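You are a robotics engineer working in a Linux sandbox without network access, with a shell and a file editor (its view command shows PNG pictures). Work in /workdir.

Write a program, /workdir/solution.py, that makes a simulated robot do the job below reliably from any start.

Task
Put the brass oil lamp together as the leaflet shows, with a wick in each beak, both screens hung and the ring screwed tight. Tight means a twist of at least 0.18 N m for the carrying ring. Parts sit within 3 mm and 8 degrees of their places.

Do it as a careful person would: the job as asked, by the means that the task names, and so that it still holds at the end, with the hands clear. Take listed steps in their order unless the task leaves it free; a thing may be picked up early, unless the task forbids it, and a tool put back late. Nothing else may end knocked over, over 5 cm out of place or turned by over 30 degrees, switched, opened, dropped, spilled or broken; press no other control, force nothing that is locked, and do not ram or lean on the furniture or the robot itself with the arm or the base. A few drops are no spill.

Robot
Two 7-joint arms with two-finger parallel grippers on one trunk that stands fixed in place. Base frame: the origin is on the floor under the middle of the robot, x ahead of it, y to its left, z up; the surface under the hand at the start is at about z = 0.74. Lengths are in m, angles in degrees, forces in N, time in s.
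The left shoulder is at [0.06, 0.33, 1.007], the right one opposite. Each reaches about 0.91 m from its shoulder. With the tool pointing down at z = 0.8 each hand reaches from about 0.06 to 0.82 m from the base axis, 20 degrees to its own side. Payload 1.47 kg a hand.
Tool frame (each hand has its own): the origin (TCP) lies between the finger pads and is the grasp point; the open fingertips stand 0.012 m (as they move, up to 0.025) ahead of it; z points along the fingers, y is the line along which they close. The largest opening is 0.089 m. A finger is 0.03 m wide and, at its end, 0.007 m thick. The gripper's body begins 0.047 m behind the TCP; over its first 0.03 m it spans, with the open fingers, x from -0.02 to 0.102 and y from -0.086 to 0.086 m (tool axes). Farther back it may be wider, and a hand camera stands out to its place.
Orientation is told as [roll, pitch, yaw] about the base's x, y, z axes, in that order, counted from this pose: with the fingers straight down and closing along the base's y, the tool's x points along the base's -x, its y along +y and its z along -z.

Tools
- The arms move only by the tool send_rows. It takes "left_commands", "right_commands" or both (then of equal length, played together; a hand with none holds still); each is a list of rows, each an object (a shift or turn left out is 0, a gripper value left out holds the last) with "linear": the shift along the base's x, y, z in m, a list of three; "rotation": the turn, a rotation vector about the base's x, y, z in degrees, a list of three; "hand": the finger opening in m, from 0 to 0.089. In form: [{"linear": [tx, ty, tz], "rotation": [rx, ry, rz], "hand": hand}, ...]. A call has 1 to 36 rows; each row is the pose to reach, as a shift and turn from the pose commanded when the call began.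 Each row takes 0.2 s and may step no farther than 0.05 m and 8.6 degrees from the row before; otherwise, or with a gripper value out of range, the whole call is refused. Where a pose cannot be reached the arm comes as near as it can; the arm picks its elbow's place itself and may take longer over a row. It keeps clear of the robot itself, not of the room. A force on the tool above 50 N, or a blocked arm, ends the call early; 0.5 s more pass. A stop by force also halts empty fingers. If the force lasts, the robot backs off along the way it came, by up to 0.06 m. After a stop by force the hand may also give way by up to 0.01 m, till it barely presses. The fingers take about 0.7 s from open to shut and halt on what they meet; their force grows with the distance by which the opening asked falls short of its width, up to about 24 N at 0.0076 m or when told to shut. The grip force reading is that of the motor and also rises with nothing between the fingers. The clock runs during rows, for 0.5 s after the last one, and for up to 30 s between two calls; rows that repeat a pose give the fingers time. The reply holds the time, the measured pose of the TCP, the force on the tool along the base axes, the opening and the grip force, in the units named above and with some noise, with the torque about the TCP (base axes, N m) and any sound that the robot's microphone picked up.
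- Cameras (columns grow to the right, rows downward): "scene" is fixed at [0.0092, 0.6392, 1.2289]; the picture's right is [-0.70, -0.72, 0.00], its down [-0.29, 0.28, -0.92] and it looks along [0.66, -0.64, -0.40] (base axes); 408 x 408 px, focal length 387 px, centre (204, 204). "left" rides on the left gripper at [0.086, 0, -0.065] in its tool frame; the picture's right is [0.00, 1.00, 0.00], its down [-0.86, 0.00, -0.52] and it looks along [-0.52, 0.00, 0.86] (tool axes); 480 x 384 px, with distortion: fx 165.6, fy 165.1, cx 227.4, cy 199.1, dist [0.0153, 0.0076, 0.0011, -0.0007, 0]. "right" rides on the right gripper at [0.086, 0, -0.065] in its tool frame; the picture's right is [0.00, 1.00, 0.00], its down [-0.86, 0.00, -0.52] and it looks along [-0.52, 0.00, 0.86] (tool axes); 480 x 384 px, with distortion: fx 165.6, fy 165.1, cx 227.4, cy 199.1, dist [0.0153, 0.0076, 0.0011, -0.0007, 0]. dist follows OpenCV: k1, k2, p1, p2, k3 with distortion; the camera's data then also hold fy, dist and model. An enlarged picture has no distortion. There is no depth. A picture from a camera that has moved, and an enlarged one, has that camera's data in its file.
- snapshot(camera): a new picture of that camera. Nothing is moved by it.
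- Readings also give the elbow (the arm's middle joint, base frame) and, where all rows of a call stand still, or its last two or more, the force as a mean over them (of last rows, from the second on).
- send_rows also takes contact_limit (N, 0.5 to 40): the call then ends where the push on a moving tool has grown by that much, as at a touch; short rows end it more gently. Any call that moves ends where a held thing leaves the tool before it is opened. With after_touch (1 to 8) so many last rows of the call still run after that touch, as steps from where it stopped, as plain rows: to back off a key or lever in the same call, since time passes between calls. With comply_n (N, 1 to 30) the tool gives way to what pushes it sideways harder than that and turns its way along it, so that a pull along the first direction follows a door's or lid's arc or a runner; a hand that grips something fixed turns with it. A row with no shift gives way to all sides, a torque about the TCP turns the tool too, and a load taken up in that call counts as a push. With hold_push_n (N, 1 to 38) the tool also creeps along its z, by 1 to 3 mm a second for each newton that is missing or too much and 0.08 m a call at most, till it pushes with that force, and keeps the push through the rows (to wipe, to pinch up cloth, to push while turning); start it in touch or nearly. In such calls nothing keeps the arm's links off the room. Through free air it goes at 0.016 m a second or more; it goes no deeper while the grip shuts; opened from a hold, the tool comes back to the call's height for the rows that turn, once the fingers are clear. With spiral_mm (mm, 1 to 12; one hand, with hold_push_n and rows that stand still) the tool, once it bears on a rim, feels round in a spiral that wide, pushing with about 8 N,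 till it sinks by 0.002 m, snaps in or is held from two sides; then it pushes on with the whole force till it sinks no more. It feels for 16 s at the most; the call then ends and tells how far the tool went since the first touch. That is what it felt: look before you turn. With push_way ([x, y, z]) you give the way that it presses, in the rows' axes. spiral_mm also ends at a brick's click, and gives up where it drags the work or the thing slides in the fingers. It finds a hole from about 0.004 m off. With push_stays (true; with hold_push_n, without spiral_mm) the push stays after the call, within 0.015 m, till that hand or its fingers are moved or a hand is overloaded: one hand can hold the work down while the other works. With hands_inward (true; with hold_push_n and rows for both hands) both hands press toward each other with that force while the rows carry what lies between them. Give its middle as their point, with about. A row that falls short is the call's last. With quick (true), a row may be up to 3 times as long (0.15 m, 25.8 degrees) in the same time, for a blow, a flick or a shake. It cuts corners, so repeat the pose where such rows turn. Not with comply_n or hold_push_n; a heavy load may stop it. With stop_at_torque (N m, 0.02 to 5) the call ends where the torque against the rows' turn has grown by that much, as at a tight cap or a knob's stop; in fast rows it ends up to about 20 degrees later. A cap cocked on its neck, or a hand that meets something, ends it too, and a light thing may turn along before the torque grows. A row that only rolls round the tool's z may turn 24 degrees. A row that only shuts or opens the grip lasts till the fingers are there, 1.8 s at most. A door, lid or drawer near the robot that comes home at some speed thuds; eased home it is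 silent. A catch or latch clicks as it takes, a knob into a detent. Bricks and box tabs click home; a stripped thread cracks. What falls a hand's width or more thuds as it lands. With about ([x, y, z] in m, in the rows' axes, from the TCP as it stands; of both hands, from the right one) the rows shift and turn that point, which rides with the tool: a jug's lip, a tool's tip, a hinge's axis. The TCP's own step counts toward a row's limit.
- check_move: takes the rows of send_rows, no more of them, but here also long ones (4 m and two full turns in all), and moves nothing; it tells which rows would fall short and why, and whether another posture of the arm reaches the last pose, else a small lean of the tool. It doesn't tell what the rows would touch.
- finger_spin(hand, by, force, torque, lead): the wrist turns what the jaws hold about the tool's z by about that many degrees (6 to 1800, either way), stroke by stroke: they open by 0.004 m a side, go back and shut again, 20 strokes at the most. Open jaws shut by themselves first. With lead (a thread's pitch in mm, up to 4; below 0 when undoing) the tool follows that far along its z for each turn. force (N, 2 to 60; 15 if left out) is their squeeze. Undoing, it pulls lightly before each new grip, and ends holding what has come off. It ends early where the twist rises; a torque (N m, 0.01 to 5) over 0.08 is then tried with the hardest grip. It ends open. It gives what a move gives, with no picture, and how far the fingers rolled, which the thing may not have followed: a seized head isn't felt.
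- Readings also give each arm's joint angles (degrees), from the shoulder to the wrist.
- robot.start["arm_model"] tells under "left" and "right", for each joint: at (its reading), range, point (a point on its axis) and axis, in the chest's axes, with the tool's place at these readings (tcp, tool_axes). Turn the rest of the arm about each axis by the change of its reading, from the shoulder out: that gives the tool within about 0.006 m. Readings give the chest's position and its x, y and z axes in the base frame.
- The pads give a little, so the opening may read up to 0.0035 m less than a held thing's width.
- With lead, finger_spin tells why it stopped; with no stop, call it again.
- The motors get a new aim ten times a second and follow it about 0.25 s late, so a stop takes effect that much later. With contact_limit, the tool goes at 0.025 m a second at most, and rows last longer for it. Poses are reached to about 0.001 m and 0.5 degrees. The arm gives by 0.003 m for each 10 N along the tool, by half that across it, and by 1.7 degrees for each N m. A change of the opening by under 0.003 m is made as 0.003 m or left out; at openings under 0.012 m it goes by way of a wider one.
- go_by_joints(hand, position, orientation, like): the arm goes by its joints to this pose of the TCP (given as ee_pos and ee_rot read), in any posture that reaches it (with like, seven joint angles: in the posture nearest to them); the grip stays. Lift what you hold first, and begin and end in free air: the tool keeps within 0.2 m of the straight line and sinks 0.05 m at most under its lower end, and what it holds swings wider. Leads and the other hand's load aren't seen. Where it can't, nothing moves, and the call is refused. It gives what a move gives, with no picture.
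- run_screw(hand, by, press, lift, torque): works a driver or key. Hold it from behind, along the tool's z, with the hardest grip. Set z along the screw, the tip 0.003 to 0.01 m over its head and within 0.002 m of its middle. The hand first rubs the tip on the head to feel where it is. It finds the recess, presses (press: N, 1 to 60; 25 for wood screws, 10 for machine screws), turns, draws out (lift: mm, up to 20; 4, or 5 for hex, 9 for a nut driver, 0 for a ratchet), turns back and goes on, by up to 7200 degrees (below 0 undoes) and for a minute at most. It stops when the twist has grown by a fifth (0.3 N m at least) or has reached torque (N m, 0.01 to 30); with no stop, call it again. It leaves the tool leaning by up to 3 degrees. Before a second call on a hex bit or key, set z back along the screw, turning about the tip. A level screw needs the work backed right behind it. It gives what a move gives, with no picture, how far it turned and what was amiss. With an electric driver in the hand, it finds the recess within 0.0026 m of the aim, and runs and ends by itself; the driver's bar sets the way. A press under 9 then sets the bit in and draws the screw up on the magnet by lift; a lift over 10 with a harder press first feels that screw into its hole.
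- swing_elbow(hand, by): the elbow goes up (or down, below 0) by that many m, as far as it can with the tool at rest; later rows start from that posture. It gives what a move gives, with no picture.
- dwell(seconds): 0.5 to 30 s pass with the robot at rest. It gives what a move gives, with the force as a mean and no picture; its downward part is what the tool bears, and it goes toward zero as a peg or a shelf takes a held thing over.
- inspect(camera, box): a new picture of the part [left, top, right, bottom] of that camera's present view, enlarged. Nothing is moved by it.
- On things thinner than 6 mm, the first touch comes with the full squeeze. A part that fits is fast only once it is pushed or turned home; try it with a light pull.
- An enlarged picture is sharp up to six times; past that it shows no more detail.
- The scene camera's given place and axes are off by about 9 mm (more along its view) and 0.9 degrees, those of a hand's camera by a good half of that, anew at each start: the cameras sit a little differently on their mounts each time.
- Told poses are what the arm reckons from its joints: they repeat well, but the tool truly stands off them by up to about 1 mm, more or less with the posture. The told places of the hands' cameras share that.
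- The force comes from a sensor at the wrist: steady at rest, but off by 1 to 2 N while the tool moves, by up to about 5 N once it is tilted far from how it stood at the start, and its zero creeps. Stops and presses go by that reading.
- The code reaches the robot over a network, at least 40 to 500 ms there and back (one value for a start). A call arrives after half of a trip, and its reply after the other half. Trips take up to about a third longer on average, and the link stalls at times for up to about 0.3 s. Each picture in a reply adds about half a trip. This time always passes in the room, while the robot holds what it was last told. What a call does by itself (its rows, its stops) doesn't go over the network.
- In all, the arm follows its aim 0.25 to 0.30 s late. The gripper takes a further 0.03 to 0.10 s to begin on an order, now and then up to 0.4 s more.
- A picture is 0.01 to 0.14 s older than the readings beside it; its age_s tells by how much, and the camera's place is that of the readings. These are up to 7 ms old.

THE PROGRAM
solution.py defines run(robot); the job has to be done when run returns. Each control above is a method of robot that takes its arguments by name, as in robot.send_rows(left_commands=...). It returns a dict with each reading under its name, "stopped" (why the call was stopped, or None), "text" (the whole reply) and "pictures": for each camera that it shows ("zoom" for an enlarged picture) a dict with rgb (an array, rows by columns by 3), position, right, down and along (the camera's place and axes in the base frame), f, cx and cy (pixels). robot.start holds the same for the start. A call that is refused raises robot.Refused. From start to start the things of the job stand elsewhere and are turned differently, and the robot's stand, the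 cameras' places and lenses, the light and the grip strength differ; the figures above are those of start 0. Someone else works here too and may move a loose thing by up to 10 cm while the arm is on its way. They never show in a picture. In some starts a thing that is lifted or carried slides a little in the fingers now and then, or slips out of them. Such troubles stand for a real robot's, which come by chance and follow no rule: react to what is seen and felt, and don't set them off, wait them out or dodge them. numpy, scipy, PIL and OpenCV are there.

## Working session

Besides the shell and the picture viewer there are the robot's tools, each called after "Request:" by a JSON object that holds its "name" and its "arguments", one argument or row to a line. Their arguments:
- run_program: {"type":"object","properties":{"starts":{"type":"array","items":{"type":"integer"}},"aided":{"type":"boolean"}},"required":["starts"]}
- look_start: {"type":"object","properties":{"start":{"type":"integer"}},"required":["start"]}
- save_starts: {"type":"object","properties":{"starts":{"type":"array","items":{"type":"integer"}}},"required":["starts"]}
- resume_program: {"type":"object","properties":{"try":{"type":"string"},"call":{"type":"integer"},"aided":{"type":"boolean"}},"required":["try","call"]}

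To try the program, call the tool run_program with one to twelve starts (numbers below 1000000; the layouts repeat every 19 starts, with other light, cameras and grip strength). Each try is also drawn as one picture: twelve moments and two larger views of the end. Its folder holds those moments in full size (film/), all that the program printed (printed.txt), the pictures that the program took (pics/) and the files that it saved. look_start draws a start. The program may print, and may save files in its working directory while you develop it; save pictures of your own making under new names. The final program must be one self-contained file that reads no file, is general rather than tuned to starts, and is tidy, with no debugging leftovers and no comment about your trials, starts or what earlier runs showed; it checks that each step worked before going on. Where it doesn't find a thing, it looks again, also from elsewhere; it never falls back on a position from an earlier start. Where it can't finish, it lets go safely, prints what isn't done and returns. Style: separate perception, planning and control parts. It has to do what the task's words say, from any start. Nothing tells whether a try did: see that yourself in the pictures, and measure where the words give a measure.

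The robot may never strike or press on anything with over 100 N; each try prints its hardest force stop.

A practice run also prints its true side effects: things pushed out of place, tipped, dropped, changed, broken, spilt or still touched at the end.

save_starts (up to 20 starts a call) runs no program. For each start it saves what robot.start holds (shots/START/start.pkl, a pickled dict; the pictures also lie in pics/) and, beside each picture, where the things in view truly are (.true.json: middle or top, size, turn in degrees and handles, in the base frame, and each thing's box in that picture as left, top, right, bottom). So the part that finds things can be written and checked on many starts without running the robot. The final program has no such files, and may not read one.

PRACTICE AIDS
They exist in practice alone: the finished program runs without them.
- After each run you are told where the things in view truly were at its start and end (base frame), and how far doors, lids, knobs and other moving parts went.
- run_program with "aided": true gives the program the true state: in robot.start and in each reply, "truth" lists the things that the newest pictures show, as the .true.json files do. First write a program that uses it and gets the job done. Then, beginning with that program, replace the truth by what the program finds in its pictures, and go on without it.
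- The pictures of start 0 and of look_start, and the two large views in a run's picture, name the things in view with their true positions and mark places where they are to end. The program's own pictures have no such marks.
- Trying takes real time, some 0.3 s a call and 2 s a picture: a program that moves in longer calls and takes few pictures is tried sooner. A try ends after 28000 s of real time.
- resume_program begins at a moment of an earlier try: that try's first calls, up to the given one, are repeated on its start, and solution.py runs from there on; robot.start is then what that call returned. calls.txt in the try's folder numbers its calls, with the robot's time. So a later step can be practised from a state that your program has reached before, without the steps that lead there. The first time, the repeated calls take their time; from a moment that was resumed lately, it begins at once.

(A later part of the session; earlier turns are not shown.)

```bash
cd /workdir; cat src/g_job.py
```

```text
# ======================================================================================
# The job: moving about and looking
# ======================================================================================

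SURVEY_WINDOWS = ((32, 70, 232, 230), (222, 70, 422, 230))
SURVEY_SHIFTS = ((0, 0), (0.07, 0.08), (-0.05, -0.1))


def travel(world, hand, posture):
    route = None if posture is None else plan_travel(world.space(hand), hand.q, posture, hand.boxes)
    if route is None:
        raise Mishap(f"the {hand.name} arm has no free way")
    for goal in route:
        hand.swing(goal)


def park(world, hand):
    if abs(hand.tool - hand.chain.forward(hand.home)[0]).max() > 0.02:
        travel(world, hand, hand.home)
    hand.open(FULL_OPENING)


def approach(world, reach):
    """Takes an empty hand to the entry of a piece of work, with its fingers set for it."""
    hand = reach.hand
    hand.open(min(hand.opening, reach.opening))
    travel(world, hand, reach.posture)
    hand.open(reach.opening)


def view_through(world, hand, windows):
    pictures = [hand.picture(window) for window in windows]
    blinds = []
    for each in world.hands:
        poses, halves = hand_boxes(each.opening)
        blinds.append([column[:-2 if each is hand else None] for column in (each.tool @ poses, halves + MM)])
    return View(pictures, hand.camera, merged(blinds))


def look(world, hand, things, margin=0.012):
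    """An enlarged view of the things."""
    corners = [carry(thing.frame, box_corners((thing.shape.boxes[0], thing.shape.boxes[1] + margin))) for thing in things]
    return view_through(world, hand, [hand.camera.window(hand.tool, np.vstack(corners))])


def look_twice(world, hand, things, margin=0.012):
    """Views of the things from a hand and from the other one."""
    return [look(world, each, things, margin) for each in (hand, world.other(hand))]


def visit(world, hand, lookouts):
    """Takes a hand's camera to each of the lookouts that it can reach, and pauses there."""
    park(world, world.other(hand))
    for lookout in lookouts:
        posture = plan_lookout(world, hand, *lookout)
        if posture is not None:
            travel(world, hand, posture)
            hand.open(FULL_OPENING)
            yield


def survey(world, shift):
    """Views of the whole table from both hands."""
    return [view_through(world, hand, SURVEY_WINDOWS)
            for hand in world.hands for _ in visit(world, hand, far_lookouts(world.table, hand, shift))]


def look_around(world, part):
    """Views of a part from near by and from several sides."""
    views = []
    for hand in sorted(world.hands, key=lambda hand: norm(hand.chain.shoulder - part.middle)):
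        if len(views) < 2:
            views += [look(world, hand, [part], 0.02) for _ in visit(world, hand, near_lookouts(part, hand))]
    return views


def examine(world, part):
    """Looks closely at a loose part, to learn how it lies. Returns whether it is there."""
    others = [thing for thing in world.things if thing is not part]
    if found := find_rest(part.shape, look_around(world, part), others, world.table):
        part.frame = settle(found).frame
    return found is not None


def in_seat(world, part, views):
    """Whether a part sits on the lamp, or None if that is hidden. If the views deny it, it gets a closer look."""
    seen = seen_in_seat(part, views, world.things)
    return bool(seen_in_seat(part, look_around(world, part), world.things)) if seen is False else seen


def first_look(world):
    """Finds the table and the things on it, and how the cameras sit."""
    hands, top, wide = world.hands, world.table.top, []
    world.things = [Thing(UNSEEN, pose((0.3, 0, top)))]
    for hand in hands:
        hand.move(raised(hand.tool, max(top + 0.35 - hand.tool[2, 3], 0)), stride=0.03)
    for hand in hands:
        tools = [tool_pose((0.4, hand.side * 0.25, top + 0.38), (0, 0, hand.side * yaw)) for yaw in (0, 10, 20)]
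        travel(world, hand, plan_stop(hand, world.space(hand), tools, np.arange(3)))
        wide.append(view_through(world, hand, [(0, 0, *hand.camera.size)]))
        learn_table_colour(wide[-1])
    world.table = find_table(wide)
    world.things.append(find_leaflet(wide, world.table))
    for hand in hands:
        hand.home = plan_home(world, hand)
    views = survey(world, SURVEY_SHIFTS[0])
    calibrate(views, [find_leaflet(wide + views, world.table)], world.table)
    things, scene = [], [find_leaflet(wide + views, world.table)]
    for shift in (None, *SURVEY_SHIFTS[1:]):
        if missing(things):
            views += survey(world, shift) if shift else []
            things += find_things(missing(things), views, scene + things, world.table)
            fit(things, views, things + scene, (2, 1.5, 1, 1), [hand.camera for hand in hands])
    world.things = [settle(thing) for thing in things] + [find_leaflet(wide + views, world.table)]
    world.lamp = world.loose(FOOT)


def missing(things):
    shapes = [thing.shape for thing in things]
    return [shape for shape, count in STOCK.items() for _ in range(count - shapes.count(shape))]


def find_lamp(world, views):
    """Finds the lamp again, where it was or elsewhere. Returns whether the views show it."""
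    body = as_one(world.lamp)
    others = [thing for thing in world.things if thing not in world.lamp and thing.certain]
    if not find_again(body, views, others, world.table):
        return False
    shift_members(world.lamp, body)
    locate_turning(world.lamp, views, others + world.lamp)
    return True


def view_lamp(world):
    """Views of the whole lamp from where both hands wait."""
    for hand in world.hands:
        park(world, hand)
    return look_twice(world, world.hands[0], world.lamp, 0.04)


def take_stock(world):
    """Looks the table and the lamp over again, from other places too, for whatever is not where it was.

    A doubted part counts to the lamp if it is seen in its seat, or if that is hidden and the part is nowhere else.
    The ring may stand high and face any way there; it is felt for when it is tightened.
    """
    foot, views, hidden = world.lamp[0], [], []
    doubted = [(part.shape, inverse(foot.frame) @ part.frame) for part in world.lamp[1:] if not part.certain]
    world.lamp = [part for part in world.lamp if part.certain or part is foot]
    balance_arm(world.lamp)
    for shift in SURVEY_SHIFTS:
        views += survey(world, shift)
        lamp_found = find_lamp(world, views)
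        for thing in world.loose():
            if thing.shape.colour == WOOD:
                find_again(thing, views, world.things, world.table)
            elif thing.shape.colour == BRASS and not (thing.certain and confirm(thing, views, world.things)):
                world.things.remove(thing)
        if lamp_found and doubted:
            sights = view_lamp(world)
            locate_lamp(world.lamp, sights, world.things)
            for part in (Thing(shape, foot.frame @ seat) for shape, seat in doubted):
                if part.shape in (FONT, ARM):
                    locate_turning([part], sights, world.things)
                balance_arm([*map(replace, world.lamp), part])
                seen = in_seat(world, part, sights)
                hidden += [part] * (seen is None or part.shape is RING)
                if seen:
                    world.mount(part)
            doubted = []
        turned_up = find_things(missing(world.things), views, world.things, world.table)
        world.things += map(settle, turned_up)
        for part in turned_up:
            examine(world, part)
        if lamp_found and not missing(world.things):
            return
    for part in hidden:
        if part.shape in missing(world.things):
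            world.mount(part)


def check_lamp(world, views, parts):
    """Checks that the views show the lamp, and none of these parts out of its seat."""
    found = locate_lamp(world.lamp, views, world.things)
    for part in parts:
        part.certain = found and in_seat(world, part, views) is not False
    if not found:
        raise Mishap("the lamp is not where it was")
    for part in parts:
        if not part.certain:
            raise Mishap(f"the {part.shape.name} is not seen in its seat")


# ======================================================================================
# The job: handling parts
# ======================================================================================

RING_CLEARANCE, RING_PLAY = 0.058, 0.0105  # openings at which the fingers pass round the ring, and lead it loosely
TIGHT, AIMED_TORQUE = 0.18, 0.27  # N m; under a much harder twist the whole lamp would turn


def pick(world, reach):
    """Grips a part on the table, looking at it on the way down. Returns the tool's pose at the entry."""
    hand, part = reach.hand, reach.target
    park(world, world.other(hand))
    approach(world, reach)
    way, planned, part.certain = reach.way, part.frame, False
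    try:
        for start, end in ((1, 0.45), (0.45, 0.06)):
            if not confirm(part, [look(world, hand, [part])], world.things):
                raise Mishap(f"the {part.shape.name} is not where it was")
            way = part.frame @ inverse(planned) @ reach.way
            legs = [(blend(way[-1], way[0], start), 1.5 * MM), (blend(way[-1], way[0], end), 5 * MM)]
            if met := hand.feel(legs + [(way[-1], 1.5 * MM)] * (start < 1), 4):
                if norm((hand.tool - way[-1])[:3, 3]) > 3 * MM:
                    raise Mishap(f"the hand met something over the {part.shape.name}")
        if met:
            hand.move(raised(hand.tool, 1.5 * MM))
        part.rest = part.frame
        hand.grasp(part, reach.grip)
    except Mishap:
        hand.open(reach.opening)
        hand.move(way[0])
        raise
    return way[0]


def pass_over(world, giver, seat):
    """Hands a held part to the other hand, in a grip with which that one can seat it. Returns whether it could."""
    part, taker = giver.load, world.other(giver)
    space = world.free_space(taker, world.lamp, [part])
    onward = [plan_place(taker, space, part.shape, seat, grip) for grip in GRIPS[part.shape]]
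    meeting = plan_meeting(world, giver, part, giver.grip, onward)
    if meeting is None:
        return False
    giving, taking = meeting
    travel(world, giver, giving.posture)
    approach(world, taking)
    views = look_twice(world, taker, [part])
    held = locate_load(part, giver.tool, views, world.things)
    fit([held], views, [thing for thing in world.things if thing is not part], cameras=[views[1].loosen()])
    way = held.frame @ giver.grip.tool @ inverse(giving.way[0]) @ taking.way
    try:
        taker.move(way[0], way[1])
        if taker.feel([(way[-1], 3 * MM)], 4):
            raise Mishap(f"the {taker.name} hand met something on its way to the {part.shape.name}")
        part.frame = held.frame
        taker.grasp(part, taking.grip)
    except Mishap:
        taker.open(taking.opening)
        taker.move(way[0])
        raise
    giver.open(giving.opening)
    giver.move(giver.tool @ inverse(giving.way[0]) @ giving.way[-1])
    park(world, giver)
    return True


def align(world, hand, seat):
    """Brings a held part just over its seat by what both hands see. Returns the tool's pose at the seat."""
    part = hand.load
    for height in (seat.depth + 14 * MM, seat.depth + 9 * MM):
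        things = [part, Thing(part.shape, raised(seat.frame, max(seat.depth - part.shape.height - 0.01, 0)))]
        views = look_twice(world, hand, things + [seat.host] * (seat.host.shape is not FOOT))
        held = locate_load(part, hand.tool, views, world.things)
        if not locate_lamp(world.lamp, views, [thing for thing in world.things if thing is not part], [held]):
            raise Mishap("the lamp is not where it was")
        hand.grip, part.frame = replace(hand.grip, tool=inverse(held.frame) @ hand.tool), held.frame
        goal = seated_tool(hand, seat)
        hand.move(raised(goal, max(hand.tool[2, 3] - goal[2, 3], height)), raised(goal, height), stride=5 * MM)
    return goal


def lower(hand, goal, seat):
    """Lowers a held part towards its seat, slowly where it may catch. Returns whether it has got there.

    A part that has slid in the fingers arrives early; it counts as seated once it is also held from the sides.
    """
    stop = release_height(hand.load.shape, seat)
    leeway = stop + (5 * MM if hand.load.shape is RING else 2.5 * MM)
    marks = ((max(seat.depth - 19 * MM, stop + 3 * MM), 1.3 * MM), (stop + 3 * MM, 5 * MM), (stop or -9 * MM, MM))
    for spiral in (2.5 * MM, 4.5 * MM, None):
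        start = hand.tool
        height = start[2, 3] - goal[2, 3]
        met = hand.feel([(raised(start, mark - height), stride) for mark, stride in marks if mark < height], 4.5)
        if hand.tool[2, 3] - goal[2, 3] < leeway:
            return met or seat.host.shape is FOOT
        if spiral:
            caught = hand.wriggle(spiral)
            if hand.tool[2, 3] - goal[2, 3] < -9 * MM:
                return False
            if hand.tool[2, 3] - goal[2, 3] < (9 * MM if caught else leeway):
                return True
    return False


def insert(world, hand, seat):
    """Puts a held part into its seat and keeps hold of it. Returns the tool's pose for that."""
    for _ in range(3):
        goal = align(world, hand, seat)
        if lower(hand, goal, seat):
            return goal
        hand.move(raised(hand.tool, goal[2, 3] + seat.entry - hand.tool[2, 3]), stride=5 * MM)
    raise Mishap(f"the {hand.load.shape.name} does not go into its seat")


def tighten(hand, ring, grip):
    """Turns the snug ring on in small steps, from a fresh grip. Returns whether the twist has risen enough."""
    hand.open(grip.width + 0.012)
    rest, ring.frame = hand.torque, hand.tool @ inverse(grip.tool)
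    hand.grasp(ring, grip)
    torques = [0.0]
    while len(torques) < 18 and np.mean(torques[-2:]) < AIMED_TORQUE:
        hand.roll(7, 7)
        torques.append(hand.torque - rest)
    return np.mean(torques[-2:]) > TIGHT + 0.03


def wound_back(place):
    """The posture at the entry of a place, with the wrist ready for a clockwise half turn."""
    return np.r_[place.posture[:6], -160 * DEG * place.hand.chain.roll_sense]


def screw_down(hand, goal):
    """Turns the ring, which the hand holds on the rod's thread, in half turns. Returns whether it has got tight.

    Once the thread has taken, the fingers leave the ring some play: in a firm grip it would rock the lamp.
    """
    ring, grip = hand.load, hand.grip

    def turned():
        return (heading((inverse(goal) @ hand.tool)[:2, 0]) / DEG + 30) % 360 - 30

    hand.roll(40, 8, hold_push_n=3, stop_at_torque=0.12)
    for _ in range(14):
        hand.open(RING_PLAY)
        rest = hand.torque
        stopped = hand.roll(180 - turned(), 8, stop_at_torque=0.12)
        if (stopped or hand.torque - rest > 0.1) and tighten(hand, ring, grip):
            return True
        if turned() > 170:
            hand.open(RING_CLEARANCE)
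            hand.roll(-180, 20)
            hand.move(goal @ about_z(turned()))
    return False


def line_up(world, hand):
    """Swings the screen arm into line with the beaks by the screen that the hand holds in its socket."""
    font, arm = world.mounted(FONT)[0], world.mounted(ARM)[0]
    angle = wrap(heading(font.frame[:2, 0]) - heading(arm.frame[:2, 0]), np.pi / 2)
    motion = twist(np.r_[0, 0, 0, 0, 0, angle], arm.frame[:3, 3])
    eased = raised(hand.tool, 4 * MM)
    hand.move(eased, motion @ eased, stride=2 * MM)
    for part in [arm] + world.mounted(SCREEN):
        part.frame = motion @ part.frame


def leave(world, place, part, frame):
    """Lets go of a part that should now sit on the lamp in this pose, and draws back."""
    hand = place.hand
    hand.open(place.opening)
    part.frame, part.certain = frame, False
    world.mount(part)
    beneath = abs(hand.tool[2, 1]) > 0.15  # a finger that lies under the part has to come out before it goes up
    clear = hand.tool @ pose(-0.03 * beneath * Z)
    hand.move(clear, raised(clear, max(place.way[0, 2, 3] - hand.tool[2, 3], 0.01)))


def put_on(world, place):
    """Mounts a held part on the lamp, draws back and looks whether it sits there."""
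    hand, seat, part = place.hand, place.target, place.hand.load
    try:
        travel(world, hand, wound_back(place) if part.shape is RING else place.posture)
        goal = insert(world, hand, seat)
    except Slip:
        if norm((hand.tool - place.way[0])[:2, 3]) < 0.03:
            leave(world, place, part, seat.frame)
        raise
    frame = goal @ inverse(hand.grip.tool)
    try:
        if part.shape is RING:
            world.tight = screw_down(hand, goal)
            frame = pose(frame[:3, 3], part.frame[:3, :3])
        if part.shape is SCREEN:
            line_up(world, hand)
    finally:
        leave(world, place, part, frame)
    check_lamp(world, look_twice(world, hand, [part] + [seat.host] * (seat.host.shape is not FOOT)), [part])


def put_down(world, place):
    """Sets a held part on the table."""
    hand, part, goal = place.hand, place.hand.load, place.way[-1]
    travel(world, hand, place.posture)
    hand.feel([(raised(goal, 6 * MM), 5 * MM), (raised(goal, -3 * MM), MM)], 3)
    hand.open(place.opening)
    standing = settle(part).frame[2, 2] > 0.99 and over_table(part) < MM
    hand.move(place.way[0])
    part.certain = confirm(part, [look(world, hand, [part])], world.things) if standing else examine(world, part)
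    if not part.certain:
        raise Mishap(f"the {part.shape.name} has not stayed where it was put")


def transfer(world, reach, seat):
    """Takes a part from the table to a seat, by way of the other hand if need be."""
    hand, shape = reach.hand, reach.target.shape
    world.attempts[hand, reach.grip] += 1
    hand.move(pick(world, reach), stride=0.01)
    place = plan_place(hand, world.space(hand, work=world.lamp), shape, seat, hand.grip)
    if (place is None or place.cost > PASSING) and pass_over(world, hand, seat):
        hand = world.other(hand)
        place = plan_place(hand, world.space(hand, work=world.lamp), shape, seat, hand.grip)
    if place is None:
        raise Mishap(f"the {shape.name} is not held in a way to seat it")
    (put_on if seat.host else put_down)(world, place)
    world.attempts.clear()


def nudge(world, reach):
    """Pushes a part along the table with shut fingers, and looks for it anew."""
    hand, way = reach.hand, reach.way
    world.attempts[tuple(unit((way[3] - way[2])[:3, 3]).round(1))] += 1
    park(world, world.other(hand))
    approach(world, reach)
    if hand.feel([(way[1], 5 * MM), (way[2], 2 * MM)], 4):
        hand.move(way[0])
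        raise Mishap(f"the hand met something beside the {reach.target.shape.name}")
    reach.target.certain = False
    hand.feel([(way[-2], 3 * MM)], 8)
    hand.move(pose((way[-1] - way[-2])[:3, 3]) @ hand.tool)
    take_stock(world)


def unload(world, hand):
    """Sets a held part down on a free spot, as it lay before or as it lies best."""
    part = hand.load
    seats = spare_seats(world, part, [*natural_rests(part.shape), part.rest])
    for gap in (0, 6 * MM, 15 * MM):
        spots = [replace(seat, local=raised(seat.local, gap)) for seat in seats]
        if place := cheapest(plan_place(hand, world.space(hand), part.shape, spot, hand.grip) for spot in spots):
            return put_down(world, place)
    raise Mishap(f"there is no room for the {part.shape.name}")


# ======================================================================================
# The job: its steps
# ======================================================================================

ORDER = (BALUSTER, DISH, BEAD, FONT, WICK, COVER, ARM, SCREEN, RING)


def next_shape(world):
    return next((shape for shape in ORDER if len(world.mounted(shape)) < STOCK[shape]), None)


def shift_foot(world):
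    """Slides the foot along the table to the site; it is too heavy to hang safely by its smooth rod."""
    foot, reach = world.lamp[0], plan_shift(world)
    if reach is None:
        raise Mishap("no hand can move the foot")
    hand = reach.hand
    pick(world, replace(reach, way=reach.way[:2]))
    shift = (world.site - foot.frame[:3, 3]) * (1, 1, 0)
    try:
        hand.move(pose(shift + MM * Z) @ hand.tool, stride=max(norm(shift) / (MOST_ROWS - 1), 6 * MM))
    finally:
        hand.open(reach.opening)
        foot.frame = pose((*foot.frame[:2, 3], world.table.top))
        hand.move(pose((reach.way[0] - reach.way[1])[:3, 3]) @ hand.tool)
    if not confirm(foot, [look(world, hand, [foot])], world.things) or norm(world.site - foot.frame[:3, 3]) > 0.02:
        raise Mishap("the foot has not got to the site")
    world.site = foot.frame[:3, 3].copy()


def make_room(world):
    """Brings the foot to a site that both hands reach well, and clears that first."""
    world.site, blocking = choose_site(world)
    for hand in world.hands:
        hand.home = plan_home(world, hand)
    for part in blocking:
        plan = plan_aside(world, part)
        if plan is None:
            raise Mishap(f"no hand can move the {part.shape.name} aside")
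        transfer(world, *plan)
    if norm(world.site - world.lamp[0].frame[:3, 3]) > 2 * MM:
        shift_foot(world)


def mount_next(world):
    """Puts the next part on the lamp, or moves something that keeps the hands from it."""
    shape = next_shape(world)
    parts, seats = world.loose(shape), free_seats(world, shape)
    if not parts:
        raise Mishap(f"no {shape.name} is to be seen")
    plan = plan_fetch(world, parts, seats)
    if plan is None:
        for part in parts:
            examine(world, part)
        plan = plan_fetch(world, parts, seats) or plan_clearing(world, parts, seats)
        plan = plan or plan_fetch(replace(world, daring=1.3 * MM), parts, seats)
    if plan is None and (reach := cheapest(plan_nudge(world, part) for part in parts)):
        return nudge(world, reach)
    for thing in neighbours(world, parts):
        plan = plan or plan_aside(world, thing)
    if plan is None:
        raise Mishap(f"no hand can get the {shape.name} to its seat")
    transfer(world, *plan)


def retighten(world):
    """Feels for a ring that has been left loose on the rod, and screws it down."""
    ring, grip = world.mounted(RING)[0], GRIPS[RING][0]
    below = [part for part in world.lamp if part is not ring]
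    seat = free_seats(replace(world, lamp=below), RING)[0]
    place = cheapest(plan_place(hand, world.free_space(hand, below, [ring]), RING, seat, grip) for hand in world.hands)
    if place is None:
        raise Mishap("no hand can get at the ring")
    hand = place.hand
    park(world, world.other(hand))
    approach(world, replace(place, posture=wound_back(place), opening=RING_CLEARANCE))
    check_lamp(world, look_twice(world, hand, [ring]), [])
    goal = pose((seat.frame @ grip.tool)[:3, 3], hand.tool[:3, :3])
    try:
        for turn in (0, 60, 120):
            if hand.load is None:
                hand.open(RING_CLEARANCE)
                hand.move(goal @ about_z(turn))
                ring.frame = hand.tool @ inverse(grip.tool)
                with suppress(Mishap):
                    hand.grasp(ring, grip)
        world.tight = hand.load is ring and screw_down(hand, goal)
    finally:
        hand.open(RING_CLEARANCE)
        hand.move(raised(hand.tool, seat.entry))
    if not world.tight:
        raise Mishap("the ring has not got tight")


def last_look(world):
    """Looks the whole lamp over for the parts that nothing holds in their seats."""
    check_lamp(world, view_lamp(world), world.mounted(WICK) + world.mounted(SCREEN))


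def recover(world):
    for hand in world.hands:
        if hand.load:
            part = hand.load
            park(world, world.other(hand))
            unload(world, hand)
            part.certain = False
    take_stock(world)


def assemble(world):
    first_look(world)
    if not world.lamp:
        raise Mishap("the foot is not to be seen")
    ready, troubled, mishaps = False, False, 0
    for _ in range(40):
        try:
            if troubled:
                recover(world)
            troubled = False
            if not ready:
                make_room(world)
                ready = True
            if next_shape(world):
                mount_next(world)
            elif world.tight:
                return last_look(world)
            else:
                retighten(world)
        except Mishap as mishap:
            print(f"Trying again: {mishap}.")
            troubled, mishaps = True, mishaps + 1
            if mishaps > 8:
                raise


def run(robot):
    readings = dict(robot.start)
    hands = [Hand(robot, name, readings) for name in ("left", "right")]
    world = World(Table(0.2, 0.9, min(-0.55, hands[1].read("elbow")[1] - 0.12), 0.7), hands)
    try:
        assemble(world)
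    except Mishap as mishap:
        print(f"Giving up: {mishap}.")
    for hand in hands:
        try:
            if hand.load:
                unload(world, hand)
            park(world, hand)
        except Mishap as mishap:
            print(f"The {hand.name} hand could not be cleared: {mishap}.")
    undone = [f"{shape.name} not mounted" for shape in missing(world.lamp) if shape in ORDER] + ["ring not tight"] * (not world.tight)
    print("Not done: " + ", ".join(undone) + "." if undone else "The lamp is put together.")
```

```bash
cd /workdir; cat src/f_control.py; sed -n 495,720p runs/042_start234/log.txt | cut -c1-220
```

```text
# ======================================================================================
# Control: the hands
# ======================================================================================

MOST_ROWS = 36


class Mishap(Exception):
    """A step has not worked out."""


class Refusal(Mishap):
    """The robot has turned a call down, and nothing has moved."""


class Slip(Mishap):
    """A part has left the fingers."""


class Hand:
    """An arm with its gripper and its camera. Both hands share one dict of the newest readings."""

    def __init__(self, robot, name, readings):
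        self.robot, self.name, self.readings = robot, name, readings
        self.side = 1 if name == "left" else -1
        chest = pose(readings["chest position"], Rotation.from_matrix(np.transpose(readings["chest axes"])).as_matrix())
        self.chain = Chain(readings["arm_model"][name], chest)
        self.camera = Camera.of(readings["pictures"][name], self.tool)
        self.home = self.q
        self.load = self.grip = None

    def read(self, key):
        return np.array(self.readings[f"{self.name}_{key}"], float)

    @property
    def tool(self):
        return tool_pose(self.read("ee_pos"), self.read("ee_rot"))

    @property
    def q(self):
        return np.radians(self.read("joint angles"))

    @property
    def opening(self):
        return float(np.clip(self.read("finger_gap"), 0, FULL_OPENING))

    @property
    def torque(self):
        """The twist against a clockwise roll, in N m."""
        return -self.read("wrist_torque") @ self.tool[:3, 2]

    @property
    def boxes(self):
        """The gripper and its load as boxes in the tool's frame."""
        load = [(inverse(self.grip.tool) @ self.load.shape.boxes[0], self.load.shape.boxes[1])] if self.load else []
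        return merged([hand_boxes(self.opening)] + load)

    def call(self, control, **arguments):
        """Runs one of the robot's controls and keeps track of the load. Returns why it stopped early, or None."""
        try:
            self.readings.update(control(**arguments))
        except self.robot.Refused as refusal:
            raise Refusal(f"the {self.name} arm refused a move ({refusal})") from None
        if self.load:
            self.load.frame = self.tool @ inverse(self.grip.tool)
            if self.opening < 0.4 * self.grip.width or "left the tool" in (self.readings["stopped"] or ""):
                lost = self.load
                lost.frame = raised(lost.frame, TABLE_TOP - lost.cloud[:, 2].min())
                self.open(self.grip.width + SPARES[1][0])
                raise Slip(f"the {lost.shape.name} slipped out of the fingers")
        return self.readings["stopped"]

    def send(self, rows, **options):
        return self.call(self.robot.send_rows, **{f"{self.name}_commands": rows}, **options)

    def follow(self, way, **options):
        """Takes the tool through poses, one a row. Returns why it stopped early, or None."""
        for first in range(0, len(way), MOST_ROWS):
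            start = self.tool
            rows = [{"linear": (frame - start)[:3, 3].tolist(), "rotation": np.degrees(turn_between(start, frame)).tolist()}
                    for frame in way[first:first + MOST_ROWS]]
            if stopped := self.send(rows, **options):
                return stopped
        return None

    def move(self, *goals, stride=0.015):
        """Takes the tool through free air, straight from goal to goal."""
        way = [frame for a, b in zip((self.tool, *goals), goals) for frame in straight_way(a, b, stride, 5 * DEG)]
        if self.follow(way) or norm((self.tool - goals[-1])[:3, 3]) > 0.012:
            raise Mishap(f"the {self.name} hand did not get where it was sent")

    def feel(self, legs, limit):
        """Takes the tool along (goal, stride) legs until it meets something. Returns whether it did."""
        starts = [self.tool] + [goal for goal, _ in legs]
        way = [frame for start, (goal, stride) in zip(starts, legs) for frame in straight_way(start, goal, stride, 2 * DEG)]
        return bool(self.follow(way, contact_limit=limit))

    def wriggle(self, width):
        """Presses the load down while feeling about for the way in. Returns whether it has found one."""
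        return bool(self.send([{}] * 2, hold_push_n=5, spiral_mm=width / MM, push_way=[0, 0, -1]))

    def roll(self, degrees, stride, **options):
        """Turns the tool about its own axis, clockwise as seen from behind. Returns why it stopped early, or None."""
        axis, count = self.tool[:3, 2], int(np.ceil(abs(degrees) / stride))
        return self.send([{"rotation": (axis * degrees * (i + 1) / count).tolist()} for i in range(count)], **options)

    def swing(self, posture, splits=4):
        """Goes straight through joint space, in legs short enough for the robot to accept them."""
        way = joint_way(self.q, posture)
        tools = self.chain.forward(way)[0]
        places = tools[:, :3, 3]
        stray = norm(places - np.linspace(places[0], places[-1], len(places))).max()
        if stray < 0.12 and places[:, 2].min() > places[[0, -1], 2].min() - 0.03:
            with suppress(Refusal):
                if self.call(self.robot.go_by_joints, hand=self.name, position=places[-1].tolist(),
                             orientation=tool_angles(tools[-1]).tolist(), like=np.degrees(posture).tolist()):
                    raise Mishap(f"the {self.name} arm was stopped on its way")
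                return
        if splits:
            self.swing((way[0] + posture) / 2, splits - 1)
            self.swing(posture, splits - 1)
        else:
            self.move(*tools[1:])

    def open(self, opening):
        """Lets go of any load and sets the fingers this far apart."""
        opening, self.load = min(float(opening), FULL_OPENING), None
        if abs(opening - self.opening) > 2 * MM:
            self.send([{"hand": opening}])

    def grasp(self, part, grip):
        """Shuts the fingers on a part and checks that they hold it as meant."""
        self.send([{"hand": 0.0}])
        if not max(grip.width - 5 * MM, 0.4 * grip.width) < self.opening < grip.width + 4 * MM:
            raise Mishap(f"the fingers did not get hold of the {part.shape.name}")
        self.load, tool = part, inverse(part.frame) @ self.tool
        self.grip = replace(grip, tool=tool @ pose(carry(inverse(tool), grip.contact) * Y))

    def picture(self, window):
        self.call(self.robot.inspect, camera=self.name, box=[int(edge) for edge in window])
        return self.readings["pictures"]["zoom"]
  368 t692 r joints  P[ 416.5 -301.3 1247.5] F[-0.2 -0.1 -0.6] T[ 2. -3.  2.] g64.0 
  369 t694 r joints  P[292.5  -7.8 978.4] F[-0.7  0.  -0.3] T[5. 6. 3.] g64.0 
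  370 t694 r zoom [135, 63, 430, 299] 
  371 t694 l zoom [179, 230, 259, 294] 
LOCATE#79 screen d[ 0.4 -0.5 -0. ] r[-0.  -0.1  0. ] s0.69/170 | foot [0.3 1.7] | font 0.2 | arm 0.1 
  372 t698 r rows n=7 P[294.9  -6.4 949.7] F[-0.5 -0.2  0.1] T[6. 9. 5.] g64.0 
  373 t698 r zoom [134, 68, 404, 284] 
  374 t698 l zoom [180, 225, 260, 289] 
LOCATE#80 screen d[-0.1  0.6 -0.7] r[-0. -0.  0.] s0.66/152 | foot [-0.3 -0.2] | font 0.0 | arm 0.1 
  375 t700 r rows n=3 P[293.1  -6.1 944.2] F[-0.6 -0.5 -0.4] T[ 4.  4. 10.] g64.0 
  376 t706 r rows n=34 contact_limit=4.5 P[294.   -6.8 915.6] F[-0.3 -0.3  1.5] T[1. 2. 5.] g64.0 STOP stopped in row 27 (right hand): the force on the tool changed by as much as was asked; the commanded pose now lies on
  377 t707 r rows n=3 P[293.   -7.  919.9] F[ 0.3 -0.5  0. ] T[5. 9. 4.] g64.0 
  378 t708 r rows n=1 P[293.  -7. 920.] F[-0.2  0.1  0.3] T[4. 8. 0.] g79.5 
  379 t710 r rows n=6 P[265.4   4.  984.3] F[-0.2 -0.4  0.3] T[5. 7. 6.] g79.5 
  380 t710 r zoom [201, 81, 416, 253] 
  381 t710 l zoom [180, 223, 260, 287] 
LAMP#81 | foot [-0.2  0.3] | font -0.0 | arm 0.3 
SEATED screen True d[ 0.2  0.5 -0.3] r[ 0.2 -0.4 -0.1] s0.95/118
MOUNT_NEXT carrying ring
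PICK <left grip [3] cost 0.7 at [ 394.8 -258.6  765.3] z[ 0.  0. -1.]> 
  382 t725 r joints  P[ 265.     3.9 1100.2] F[-0.4 -0.6  0.2] T[ 5.  7. 10.] g79.5 
  383 t728 r joints  P[ 332.9 -276.  1057.4] F[0.  0.  0.1] T[0. 1. 0.] g79.5 
  384 t731 r joints  P[ 310.  -380.3 1110. ] F[-0.2 -0.3  0. ] T[ 3. -1.  0.] g79.5 
  385 t732 r rows n=1 P[ 310.  -380.2 1110. ] F[-0.4 -0.3  0.1] T[ 3. -4. -1.] g88.8 
  386 t733 l rows n=1 P[ 310.   379.6 1110. ] F[-0.1  0.7 -0.4] T[-13.  -3.  -3.] g48.8 
  387 t736 l joints dq [-7.2  0.1  7.8 -0.2 -0.6  0.1  0.7] P[ 524.6  173.5 1120.4] F[ 0.1  0.6 -0.5] T[-13.   0.  -2.] g48.8 
  388 t739 l joints  P[ 394.9 -258.5  970.7] F[ 0.3  0.1 -0.1] T[-1.  3. -2.] g48.8 
  389 t740 l joints  P[ 395.2 -258.1  850.3] F[0.2 0.4 0. ] T[-6.  2. -3.] g48.8 
  390 t740 l zoom [178, 144, 273, 220] 
CONFIRM carrying ring True d[1.6 0.6 0. ] r[0.  0.  0.6]
  391 t744 l rows n=11 contact_limit=4 P[ 395.9 -258.   803.8] F[0.3 0.  0.2] T[-1.  2. -2.] g48.8 
  392 t744 l zoom [167, 157, 282, 249] 
CONFIRM carrying ring True d[-0.4 -0.2  0. ] r[0. 0. 0.]
  393 t747 l rows n=12 contact_limit=4 P[ 396.7 -258.2  765.8] F[ 0.2 -0.1  0. ] T[ 0.  2. -3.] g48.8 
  394 t748 l rows n=1 P[ 396.7 -258.3  766. ] F[ 0.3 -0.1 -0.1] T[ 0.  3. -2.] g40.7 
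  395 t752 l rows n=9 P[ 395.2 -258.7  849.1] F[ 0.3  0.4 -0.8] T[-6.  3. -3.] g40.7 
PASS_OVER left 
  396 t757 l joints  P[ 501.  -142.2 1289.6] F[-0.4  1.4 -1. ] T[-18. -10. -12.] g40.7 
  397 t760 l joints  P[500.5 110.4 870.3] F[ 0.9 -0.4 -0.6] T[ 6. 11. -3.] g40.7 
  398 t761 r rows n=1 P[ 310.  -380.2 1110. ] F[-0.4 -0.3  0. ] T[ 2. -5. -1.] g21.5 
MISHAP in pass_over the right arm has no free way
MISHAP in mount_next the right arm has no free way
  399 t764 r rows n=1 P[ 310.  -380.2 1110. ] F[-0.1 -0.4  0.1] T[ 3. -1.  0.] g88.4 
UNLOAD left 
PUT_DOWN <left grip [] cost 0.0 at [493.6 237.6 766. ] z[-0.  0. -1.]> 
  400 t765 l joints  P[493.8 237.3 841.7] F[ 0.3  0.  -0.6] T[ 1.  2. -1.] g40.7 
  401 t771 l rows n=23 contact_limit=3 P[493.5 237.2 766.1] F[0.4 0.1 0.3] T[ 0.  6. -2.] g40.7 STOP stopped in row 23 (left hand): the force on the tool changed by as much as was asked; the commanded pose now lies on th
  402 t772 l rows n=1 P[493.6 238.5 765.1] F[0.2 0.1 0. ] T[-1.  2. -2.] g57.0 
  403 t774 l rows n=6 P[493.5 237.2 841. ] F[ 0.1  0.1 -0.1] T[-1.  0. -3.] g57.0 
  404 t778 l joints  P[451.1 296.5 886.4] F[-0.1  0.3 -0.3] T[-5. -4. -3.] g57.0 
  405 t779 l rows n=1 P[451.3 296.4 886.4] F[ 0.2  0.2 -0.2] T[-4. -1. -4.] g88.8 
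  406 t779 l zoom [170, 155, 275, 239] 
  407 t783 l joints dq [ 5.3 -0.2 -5.2 -0.1  0.7  0.1 -0.6] P[453.5 260.9 849.7] F[ 0.7 -0.1 -0.3] T[ 2.  8. -3.] g88.8 
  408 t786 l joints  P[491.8 237.4 903.1] F[ 0.7 -0.3 -0.3] T[ 4.  8. -5.] g88.8 
  409 t786 l zoom [177, 159, 277, 239] 
  410 t788 l joints  P[462.7 211.4 853.8] F[ 0.9 -0.6  0.2] T[10. 10. -1.] g88.8 
  411 t790 l joints  P[450.9 179.4 886.1] F[ 0.7 -0.2  0. ] T[3. 9. 0.] g88.8 
  412 t790 l zoom [175, 157, 275, 237] 
  413 t793 l joints  P[537.5 229.6 896.9] F[ 0.2  0.  -0.2] T[ 0.  1. -3.] g88.8 
  414 t793 l zoom [180, 158, 270, 230] 
REST#84 carrying ring n4 [491.9 237.5 747.4] t100 m0.94 []
   rivals [(False, np.float64(0.94), 100), (True, np.float64(0.94), 100)]
TAKE_STOCK 
  415 t815 l joints  P[ 388.5  108.4 1062.8] F[ 0.3  0.  -0.2] T[ 0.  4. -4.] g88.8 
  416 t815 l zoom [32, 70, 232, 230] 
  417 t815 l zoom [222, 70, 422, 230] 
  418 t816 l joints  P[ 515.3   54.8 1074.6] F[0.5 0.1 0. ] T[-1.  5. -4.] g88.8 
  419 t816 l zoom [32, 70, 232, 230] 
  420 t816 l zoom [222, 70, 422, 230] 
  421 t821 l joints  P[ 676.    91.6 1050.5] F[ 0.4  0.1 -0.2] T[-1.  3. -3.] g88.8 
  422 t821 l zoom [32, 70, 232, 230] 
  423 t821 l zoom [222, 70, 422, 230] 
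  424 t823 l joints  P[ 496.4  138.2 1060.5] F[ 0.6  0.1 -0.3] T[-2.  7. -3.] g88.8 
  425 t823 l zoom [32, 70, 232, 230] 
  426 t823 l zoom [222, 70, 422, 230] 
  427 t825 l joints  P[ 309.3  380.3 1110.4] F[ 0.2  0.4 -0.6] T[-8.  1. -4.] g88.8 
  428 t828 r joints  P[ 390.4 -372.3 1061.6] F[-0.1 -0.3  0. ] T[ 3. -2.  1.] g88.4 
  429 t828 r zoom [32, 70, 232, 230] 
  430 t828 r zoom [222, 70, 422, 230] 
  431 t832 r joints dq [ 4.6  2.  -3.9  0.2 -1.6 -0.1  1.7] P[ 435.  -368.4  946.5] F[-0.7 -0.3  0.5] T[  4. -12.   0.] g88.4 
  432 t836 r joints dq [ 5.3  3.4 -2.9 -0.3 -4.   1.7  3. ] P[ 516.3 -319.  1075.3] F[-0.2 -0.1  0.1] T[ 1. -2.  0.] g88.4 
  433 t836 r zoom [32, 70, 232, 230] 
  434 t836 r zoom [222, 70, 422, 230] 
  435 t838 r joints  P[ 597.3 -339.3  994.7] F[-0.2  0.   0.3] T[-2. -2.  0.] g88.4 
  436 t841 r joints  P[ 674.7 -355.3 1050.7] F[-0.4 -0.2  0. ] T[ 1. -6.  0.] g88.4 
  437 t841 r zoom [32, 70, 232, 230] 
  438 t841 r zoom [222, 70, 422, 230] 
  439 t843 r joints  P[ 495.3 -401.7 1060.5] F[ 0.  -0.2  0.2] T[3. 0. 0.] g88.4 
  440 t843 r zoom [32, 70, 232, 230] 
  441 t843 r zoom [222, 70, 422, 230] 
  442 t848 r joints  P[ 309.9 -380.2 1110.2] F[-0.4  0.1  0.3] T[-3. -3.  0.] g88.4 
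  443 t850 l joints  P[451.9 295.8 886.4] F[ 0.   0.5 -0.3] T[-8. -2. -3.] g88.8 
  444 t850 l zoom [170, 155, 275, 239] 
  445 t854 l joints dq [ 7.  -0.6 -7.1  0.3  1.  -0.3 -0.9] P[454.3 259.2 850.5] F[ 0.5 -0.1 -0.3] T[ 2.  7. -3.] g88.8 
  446 t857 l joints  P[492.2 238.  903.1] F[ 0.8 -0.1 -0.5] T[ 2. 12. -3.] g88.8 
  447 t857 l zoom [177, 159, 277, 239] 
  448 t859 l joints  P[463.4 211.6 854.1] F[ 0.6 -0.4  0.1] T[ 6.  9. -1.] g88.8 
  449 t861 l joints  P[451.2 179.2 886.7] F[0.7 0.1 0.2] T[-1.  9. -1.] g88.8 
  450 t861 l zoom [175, 157, 275, 237] 
  451 t864 l joints dq [ 4.9 -0.  -5.1  0.1  1.  -0.  -0.7] P[537.1 229.4 896.7] F[ 0.5 -0.1 -0.3] T[ 2.  6. -2.] g88.8 
  452 t864 l zoom [180, 157, 270, 229] 
REST#88 carrying ring n4 [491.8 237.5 747.3] t100 m0.94 []
   rivals [(False, np.float64(0.94), 100), (True, np.float64(0.94), 100)]
STOCK missing [] ring[491.8 237.5 747.6]t100
MOUNT_NEXT carrying ring
PICK <left grip [3] cost 0.0 at [492.9 237.2 765.3] z[-0.  0. -1.]> 
  453 t884 l rows n=1 P[537.  229.2 896.7] F[ 0.4  0.1 -0.2] T[-1.  5. -2.] g57.0 
  454 t885 l joints dq [ 4.7 -0.1 -4.7  0.1  0.7 -0.1 -0.6] P[492.4 237.3 850.7] F[ 0.1  0.3 -0.3] T[-3.  3. -4.] g57.0 
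  455 t885 l zoom [177, 143, 272, 219] 
CONFIRM carrying ring True d[ 0.6 -0.4  0. ] r[ 0.  0. -0.]
  456 t888 l rows n=11 contact_limit=4 P[494.1 236.8 803.2] F[ 0.3  0.2 -0.1] T[-2.  3. -2.] g57.0 
  457 t888 l zoom [167, 157, 282, 249] 
CONFIRM carrying ring True d[-0.1  0.2  0. ] r[-0.  0. -0.]
  458 t892 l rows n=12 contact_limit=4 P[493.1 237.3 764.9] F[0.4 0.1 0. ] T[-1.  5. -2.] g57.0 
  459 t893 l rows n=1 P[493.5 237.1 765.3] F[0.1 0.4 0.1] T[-3.  5. -2.] g40.7 
  460 t896 l rows n=9 P[493.5 236.7 849.8] F[ 0.2  0.3 -0.9] T[-5.  3. -2.] g40.7 
PASS_OVER left 
  461 t899 l joints  P[499.5 111.3 868.9] F[ 0.8 -0.1 -0.7] T[ 2. 11. -1.] g40.7 
  462 t901 r rows n=1 P[ 310.1 -380.2 1110.3] F[-0.4 -0.7  0.1] T[ 9. -6.  0.] g21.5 
MISHAP in pass_over the right arm has no free way
MISHAP in mount_next the right arm has no free way
  463 t903 r rows n=1 P[ 310.1 -380.2 1110.3] F[-0.7 -0.6  0. ] T[  8. -10.   0.] g88.8 
UNLOAD left 
PUT_DOWN <left grip [] cost 0.0 at [493.1 237.6 765.3] z[-0.  0. -1.]> 
  464 t906 l joints  P[493.4 237.5 840.2] F[ 0.3 -0.1 -0.8] T[ 1.  3. -2.] g40.7 
  465 t911 l rows n=23 contact_limit=3 P[492.8 237.1 765.2] F[0.6 0.1 0.1] T[-1.  4. -2.] g40.7 STOP stopped in row 22 (left hand): the force on the tool changed by as much as was asked; the commanded pose now lies on th
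  466 t913 l rows n=1 P[492.3 237.6 765.4] F[ 0.3 -0.1  0. ] T[ 2.  4. -1.] g56.2 
  467 t914 l rows n=5 P[493.1 237.9 840.4] F[ 0.5  0.2 -0.3] T[-1.  7. -3.] g56.2 
  468 t917 l joints  P[451.1 296.5 886.4] F[ 0.2  0.4 -0.3] T[-6.  1. -3.] g56.2 
  469 t918 l rows n=1 P[451.  296.3 886.3] F[ 0.1  0.3 -0.2] T[-5.  0. -3.] g88.4 
  470 t918 l zoom [170, 155, 275, 239] 
  471 t922 l joints  P[453.  258.3 851.3] F[ 0.4 -0.2 -0.3] T[ 3.  5. -1.] g88.4 
  472 t926 l joints  P[491.3 238.1 903.4] F[ 0.6 -0.1 -0.2] T[ 2.  8. -3.] g88.4 
  473 t926 l zoom [176, 159, 276, 239] 
  474 t928 l joints  P[462.8 211.5 855.3] F[ 0.6 -0.2  0.2] T[5. 8. 0.] g88.4 
  475 t929 l joints  P[450.7 178.8 886.5] F[0.3 0.  0. ] T[1. 4. 0.] g88.4 
  476 t929 l zoom [175, 157, 275, 237] 
  477 t932 l joints  P[536.8 229.5 896.3] F[0.4 0.1 0. ] T[-2.  4. -2.] g88.4 
  478 t932 l zoom [180, 157, 270, 229] 
REST#91 carrying ring n4 [490.7 237.8 747.4] t100 m0.94 []
   rivals [(False, np.float64(0.94), 100), (True, np.float64(0.94), 100)]
TAKE_STOCK 
  479 t957 l joints  P[ 387.8  108.5 1062. ] F[ 0.2  0.1 -0.1] T[ 0.  2. -2.] g88.4 
  480 t957 l zoom [32, 70, 232, 230] 
  481 t957 l zoom [222, 70, 422, 230] 
  482 t958 l joints  P[ 515.4   55.  1074. ] F[0.4 0.1 0. ] T[-1.  5. -2.] g88.4 
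  483 t958 l zoom [32, 70, 232, 230] 
  484 t958 l zoom [222, 70, 422, 230] 
  485 t963 l joints  P[ 675.7   91.4 1049.7] F[ 0.   0.2 -0.4] T[-2.  0. -2.] g88.4 
  486 t963 l zoom [32, 70, 232, 230] 
  487 t963 l zoom [222, 70, 422, 230] 
  488 t965 l joints  P[ 496.   137.8 1060.9] F[ 0.5  0.  -0.2] T[-1.  6. -1.] g88.4 
  489 t965 l zoom [32, 70, 232, 230] 
  490 t965 l zoom [222, 70, 422, 230] 
  491 t968 l joints  P[ 310.1  380.1 1110.3] F[ 0.2  0.7 -0.3] T[-11.   1.  -2.] g88.4 
  492 t970 r joints  P[ 389.9 -371.9 1062.1] F[-0.5 -0.6  0.3] T[ 7. -7.  2.] g88.8 
  493 t970 r zoom [32, 70, 232, 230] 
  494 t970 r zoom [222, 70, 422, 230] 
  495 t974 r joints dq [ 5.3  2.8 -4.4  0.1 -2.4 -0.   2.2] P[ 434.8 -369.5  945.7] F[-0.2 -0.7  0.5] T[ 9. -5. -2.] g88.8 
  496 t978 r joints dq [ 5.1  3.5 -2.7 -0.2 -3.8  1.5  3. ] P[ 515.9 -318.7 1075. ] F[-0.2 -0.5  0.2] T[ 8. -2.  2.] g88.8 
  497 t978 r zoom [32, 70, 232, 230] 
  498 t978 r zoom [222, 70, 422, 230] 
  499 t981 r joints  P[ 597.3 -338.4  994.7] F[-0.8 -0.8 -0.2] T[ 10. -11.  -1.] g88.8 
  500 t983 r joints  P[ 675.3 -355.9 1050.6] F[-0.7 -0.5 -0.1] T[  8. -11.   1.] g88.8 
  501 t983 r zoom [32, 70, 232, 230] 
  502 t983 r zoom [222, 70, 422, 230] 
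  503 t986 r joints  P[ 495.8 -401.4 1060.2] F[-0.5 -0.3 -0.1] T[ 3. -8.  1.] g88.8 
  504 t986 r zoom [32, 70, 232, 230] 
  505 t986 r zoom [222, 70, 422, 230] 
  506 t991 r joints  P[ 310.1 -380.3 1110.2] F[-0.8 -0.5  0. ] T[  6. -11.  -2.] g88.8 
  507 t993 l joints  P[450.4 296.1 886.3] F[0.2 0.4 0.1] T[-6.  2. -3.] g88.4 
  508 t993 l zoom [170, 155, 275, 239] 
  509 t996 l joints  P[452.7 259.3 850.9] F[ 0.6  0.2 -0.2] T[-2.  7. -3.] g88.4 
  510 t1000 l joints  P[491.2 237.9 903.5] F[ 0.7 -0.1 -0.1] T[ 2. 10. -3.] g88.4 
  511 t1000 l zoom [177, 158, 277, 238] 
  512 t1002 l joints  P[462.3 211.8 854.7] F[ 0.6 -0.2  0.4] T[3. 7. 0.] g88.4 
  513 t1004 l joints  P[450.3 179.4 886.7] F[0.6 0.  0.3] T[-2.  7. -1.] g88.4 
  514 t1004 l zoom [175, 157, 275, 237] 
  515 t1006 l joints  P[536.7 230.4 896. ] F[0.2 0.1 0.2] T[-2.  1. -2.] g88.4 
  516 t1006 l zoom [181, 158, 271, 230] 
REST#95 carrying ring n4 [490.9 237.7 747.4] t100 m0.93 []
   rivals [(False, np.float64(0.93), 100), (True, np.float64(0.93), 100)]
STOCK missing [] ring[490.9 237.7 747.6]t100
MOUNT_NEXT carrying ring
PICK <right grip [5] cost 0.5 at [484.3 238.8 769.1] z[ 0.3 -0.1 -0.9]> 
  517 t1031 l joints  P[ 309.9  380.3 1109.8] F[ 0.1  0.6 -0.4] T[-11.   0.  -3.] g88.4 
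  518 t1032 r rows n=1 P[ 310.  -380.3 1110.1] F[-0.2 -0.4  0.3] T[ 4. -2.  0.] g57.0 
  519 t1034 r joints dq [-4.8  0.4  5.2 -0.5 -0.8  0.3  0.4] P[ 552.7 -199.2 1056.1] F[-0.9 -0.4 -0.3] T[  7. -14.   1.] g57.0 
  520 t1036 r joints  P[483.8 239.1 854.1] F[-0.6 -0.6  0.8] T[10. -4.  5.] g57.0 
  521 t1036 r zoom [182, 167, 282, 247] 
CONFIRM carrying ring True d[-0.6 -0.6  0. ] r[-0.   0.  -0.1]
  522 t1039 r rows n=11 contact_limit=4 P[484.9 238.3 807.7] F[-0.6 -0.6  0.1] T[ 9. -8.  5.] g57.0 
  523 t1039 r zoom [170, 173, 295, 273] 
CONFIRM carrying ring True d[-0. -0.  0.] r[0. 0. 0.]
  524 t1042 r rows n=12 contact_limit=4 P[483.3 237.8 769. ] F[-0.9 -0.6  0.3] T[  9. -10.   4.] g57.0 
  525 t1044 r rows n=1 P[483.2 237.7 769. ] F[-0.9 -0.7  0.5] T[ 8. -9.  5.] g40.7 
  526 t1047 r rows n=9 P[483.8 238.5 854. ] F[-0.2 -0.3 -0.2] T[4. 0. 2.] g40.7 
PASS_OVER right 
  527 t1051 r joints  P[520.3  87.  829.5] F[-0.8 -0.9 -0.6] T[ 13. -12.  -3.] g40.7 
  528 t1053 r joints  P[518.  -13.9 940.6] F[-1.  -0.2  0.2] T[ -7. -14.  -8.] g40.7 
  529 t1054 r joints  P[ 549.5 -104.4  895.1] F[-0.8 -0.5 -0.6] T[ -2.  -1. -12.] g40.7 
  530 t1056 l rows n=1 P[ 309.8  380.3 1110. ] F[ 0.1  0.6 -0.4] T[-10.   2.  -2.] g21.5 
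  531 t1058 l joints  P[ 541.5  -53.2 1005. ] F[0.  0.8 0. ] T[-11.  -1.  -2.] g21.5 
  532 t1058 l zoom [182, 148, 267, 216] 
  533 t1058 r zoom [149, 174, 319, 310] 
  534 t1061 l rows n=4 P[543.4 -64.1 960.1] F[ 0.2  1.  -0.2] T[-16.   3.  -2.] g21.5 
  535 t1064 l rows n=14 contact_limit=4 P[545.7 -72.9 921.2] F[-0.1  0.7 -0.1] T[-11.  -2.  -1.] g21.5 
  536 t1066 l rows n=1 P[545.7 -72.9 921.3] F[-0.1  0.5  0.1] T[-15.  -3.  -1.] g6.7 
  537 t1067 r rows n=1 P[ 549.3 -104.9  895. ] F[-1.1 -0.4  0.3] T[ -4.  -3. -15.] g48.8 
  538 t1069 r rows n=6 P[ 570.8 -179.5  930.4] F[-0.6 -0.5  0.4] T[-5. -1. -9.] g48.8 
  539 t1070 r joints  P[ 507.2 -235.4  883.4] F[-0.7 -0.6  0.4] T[ 1. -8. -9.] g48.8 
  540 t1071 r joints  P[ 458.7 -318.5  928.5] F[-0.9 -0.8  0.4] T[  7. -12.  -7.] g48.8 
  541 t1073 r joints  P[ 309.7 -379.8 1110.1] F[-0.7 -0.5  0.2] T[ 6. -9. -1.] g48.8 
  542 t1075 r rows n=1 P[ 310.  -379.8 1110. ] F[-0.4 -0.6  0.4] T[ 6. -5.  0.] g88.8 
PUT_ON <left grip [] cost 0.0 at [ 363.1  -81.3 1002.9] z[-0. -0. -1.]> 
  543 t1077 l joints  P[ 483.   -91.1 1020. ] F[ 0.1  0.3 -1. ] T[-6.  1. -2.] g6.7 
  544 t1079 l joints  P[ 362.8  -81.2 1067.7] F[ 0.1  0.4 -0.5] T[-6.  1. -1.] g6.7 
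  545 t1079 l zoom [139, 148, 309, 284] 
  546 t1079 r zoom [181, 233, 276, 309] 
SLID carrying ring d[-0.1  0.5 -0.5] r[-0.4  3.2  0.2] sup 0.80/138
LOCATE#98 ring d[-0.1  0.9 -0.8] r[-0.5  3.2  0.2] s0.89/169 | foot [1.  0.7] | font 0.4 | arm 0.2 
  547 t1083 l rows n=9 P[ 362.3  -76.7 1029.4] F[-0.1  0.5 -0.8] T[-6. -1.  0.] g6.7 
  548 t1083 l zoom [142, 157, 302, 285] 
  549 t1083 r zoom [189, 229, 269, 293] 
LOCATE#99 ring d[-0.2  0.1  0.6] r[-0. -0. -0.] s0.82/176 | foot [0. 0.] | font 0.0 | arm -0.0 
  550 t1085 l rows n=2 P[ 361.   -76.6 1024.5] F[-0.2  0.4 -0.3] T[-6. -3. -1.] g6.7 
```

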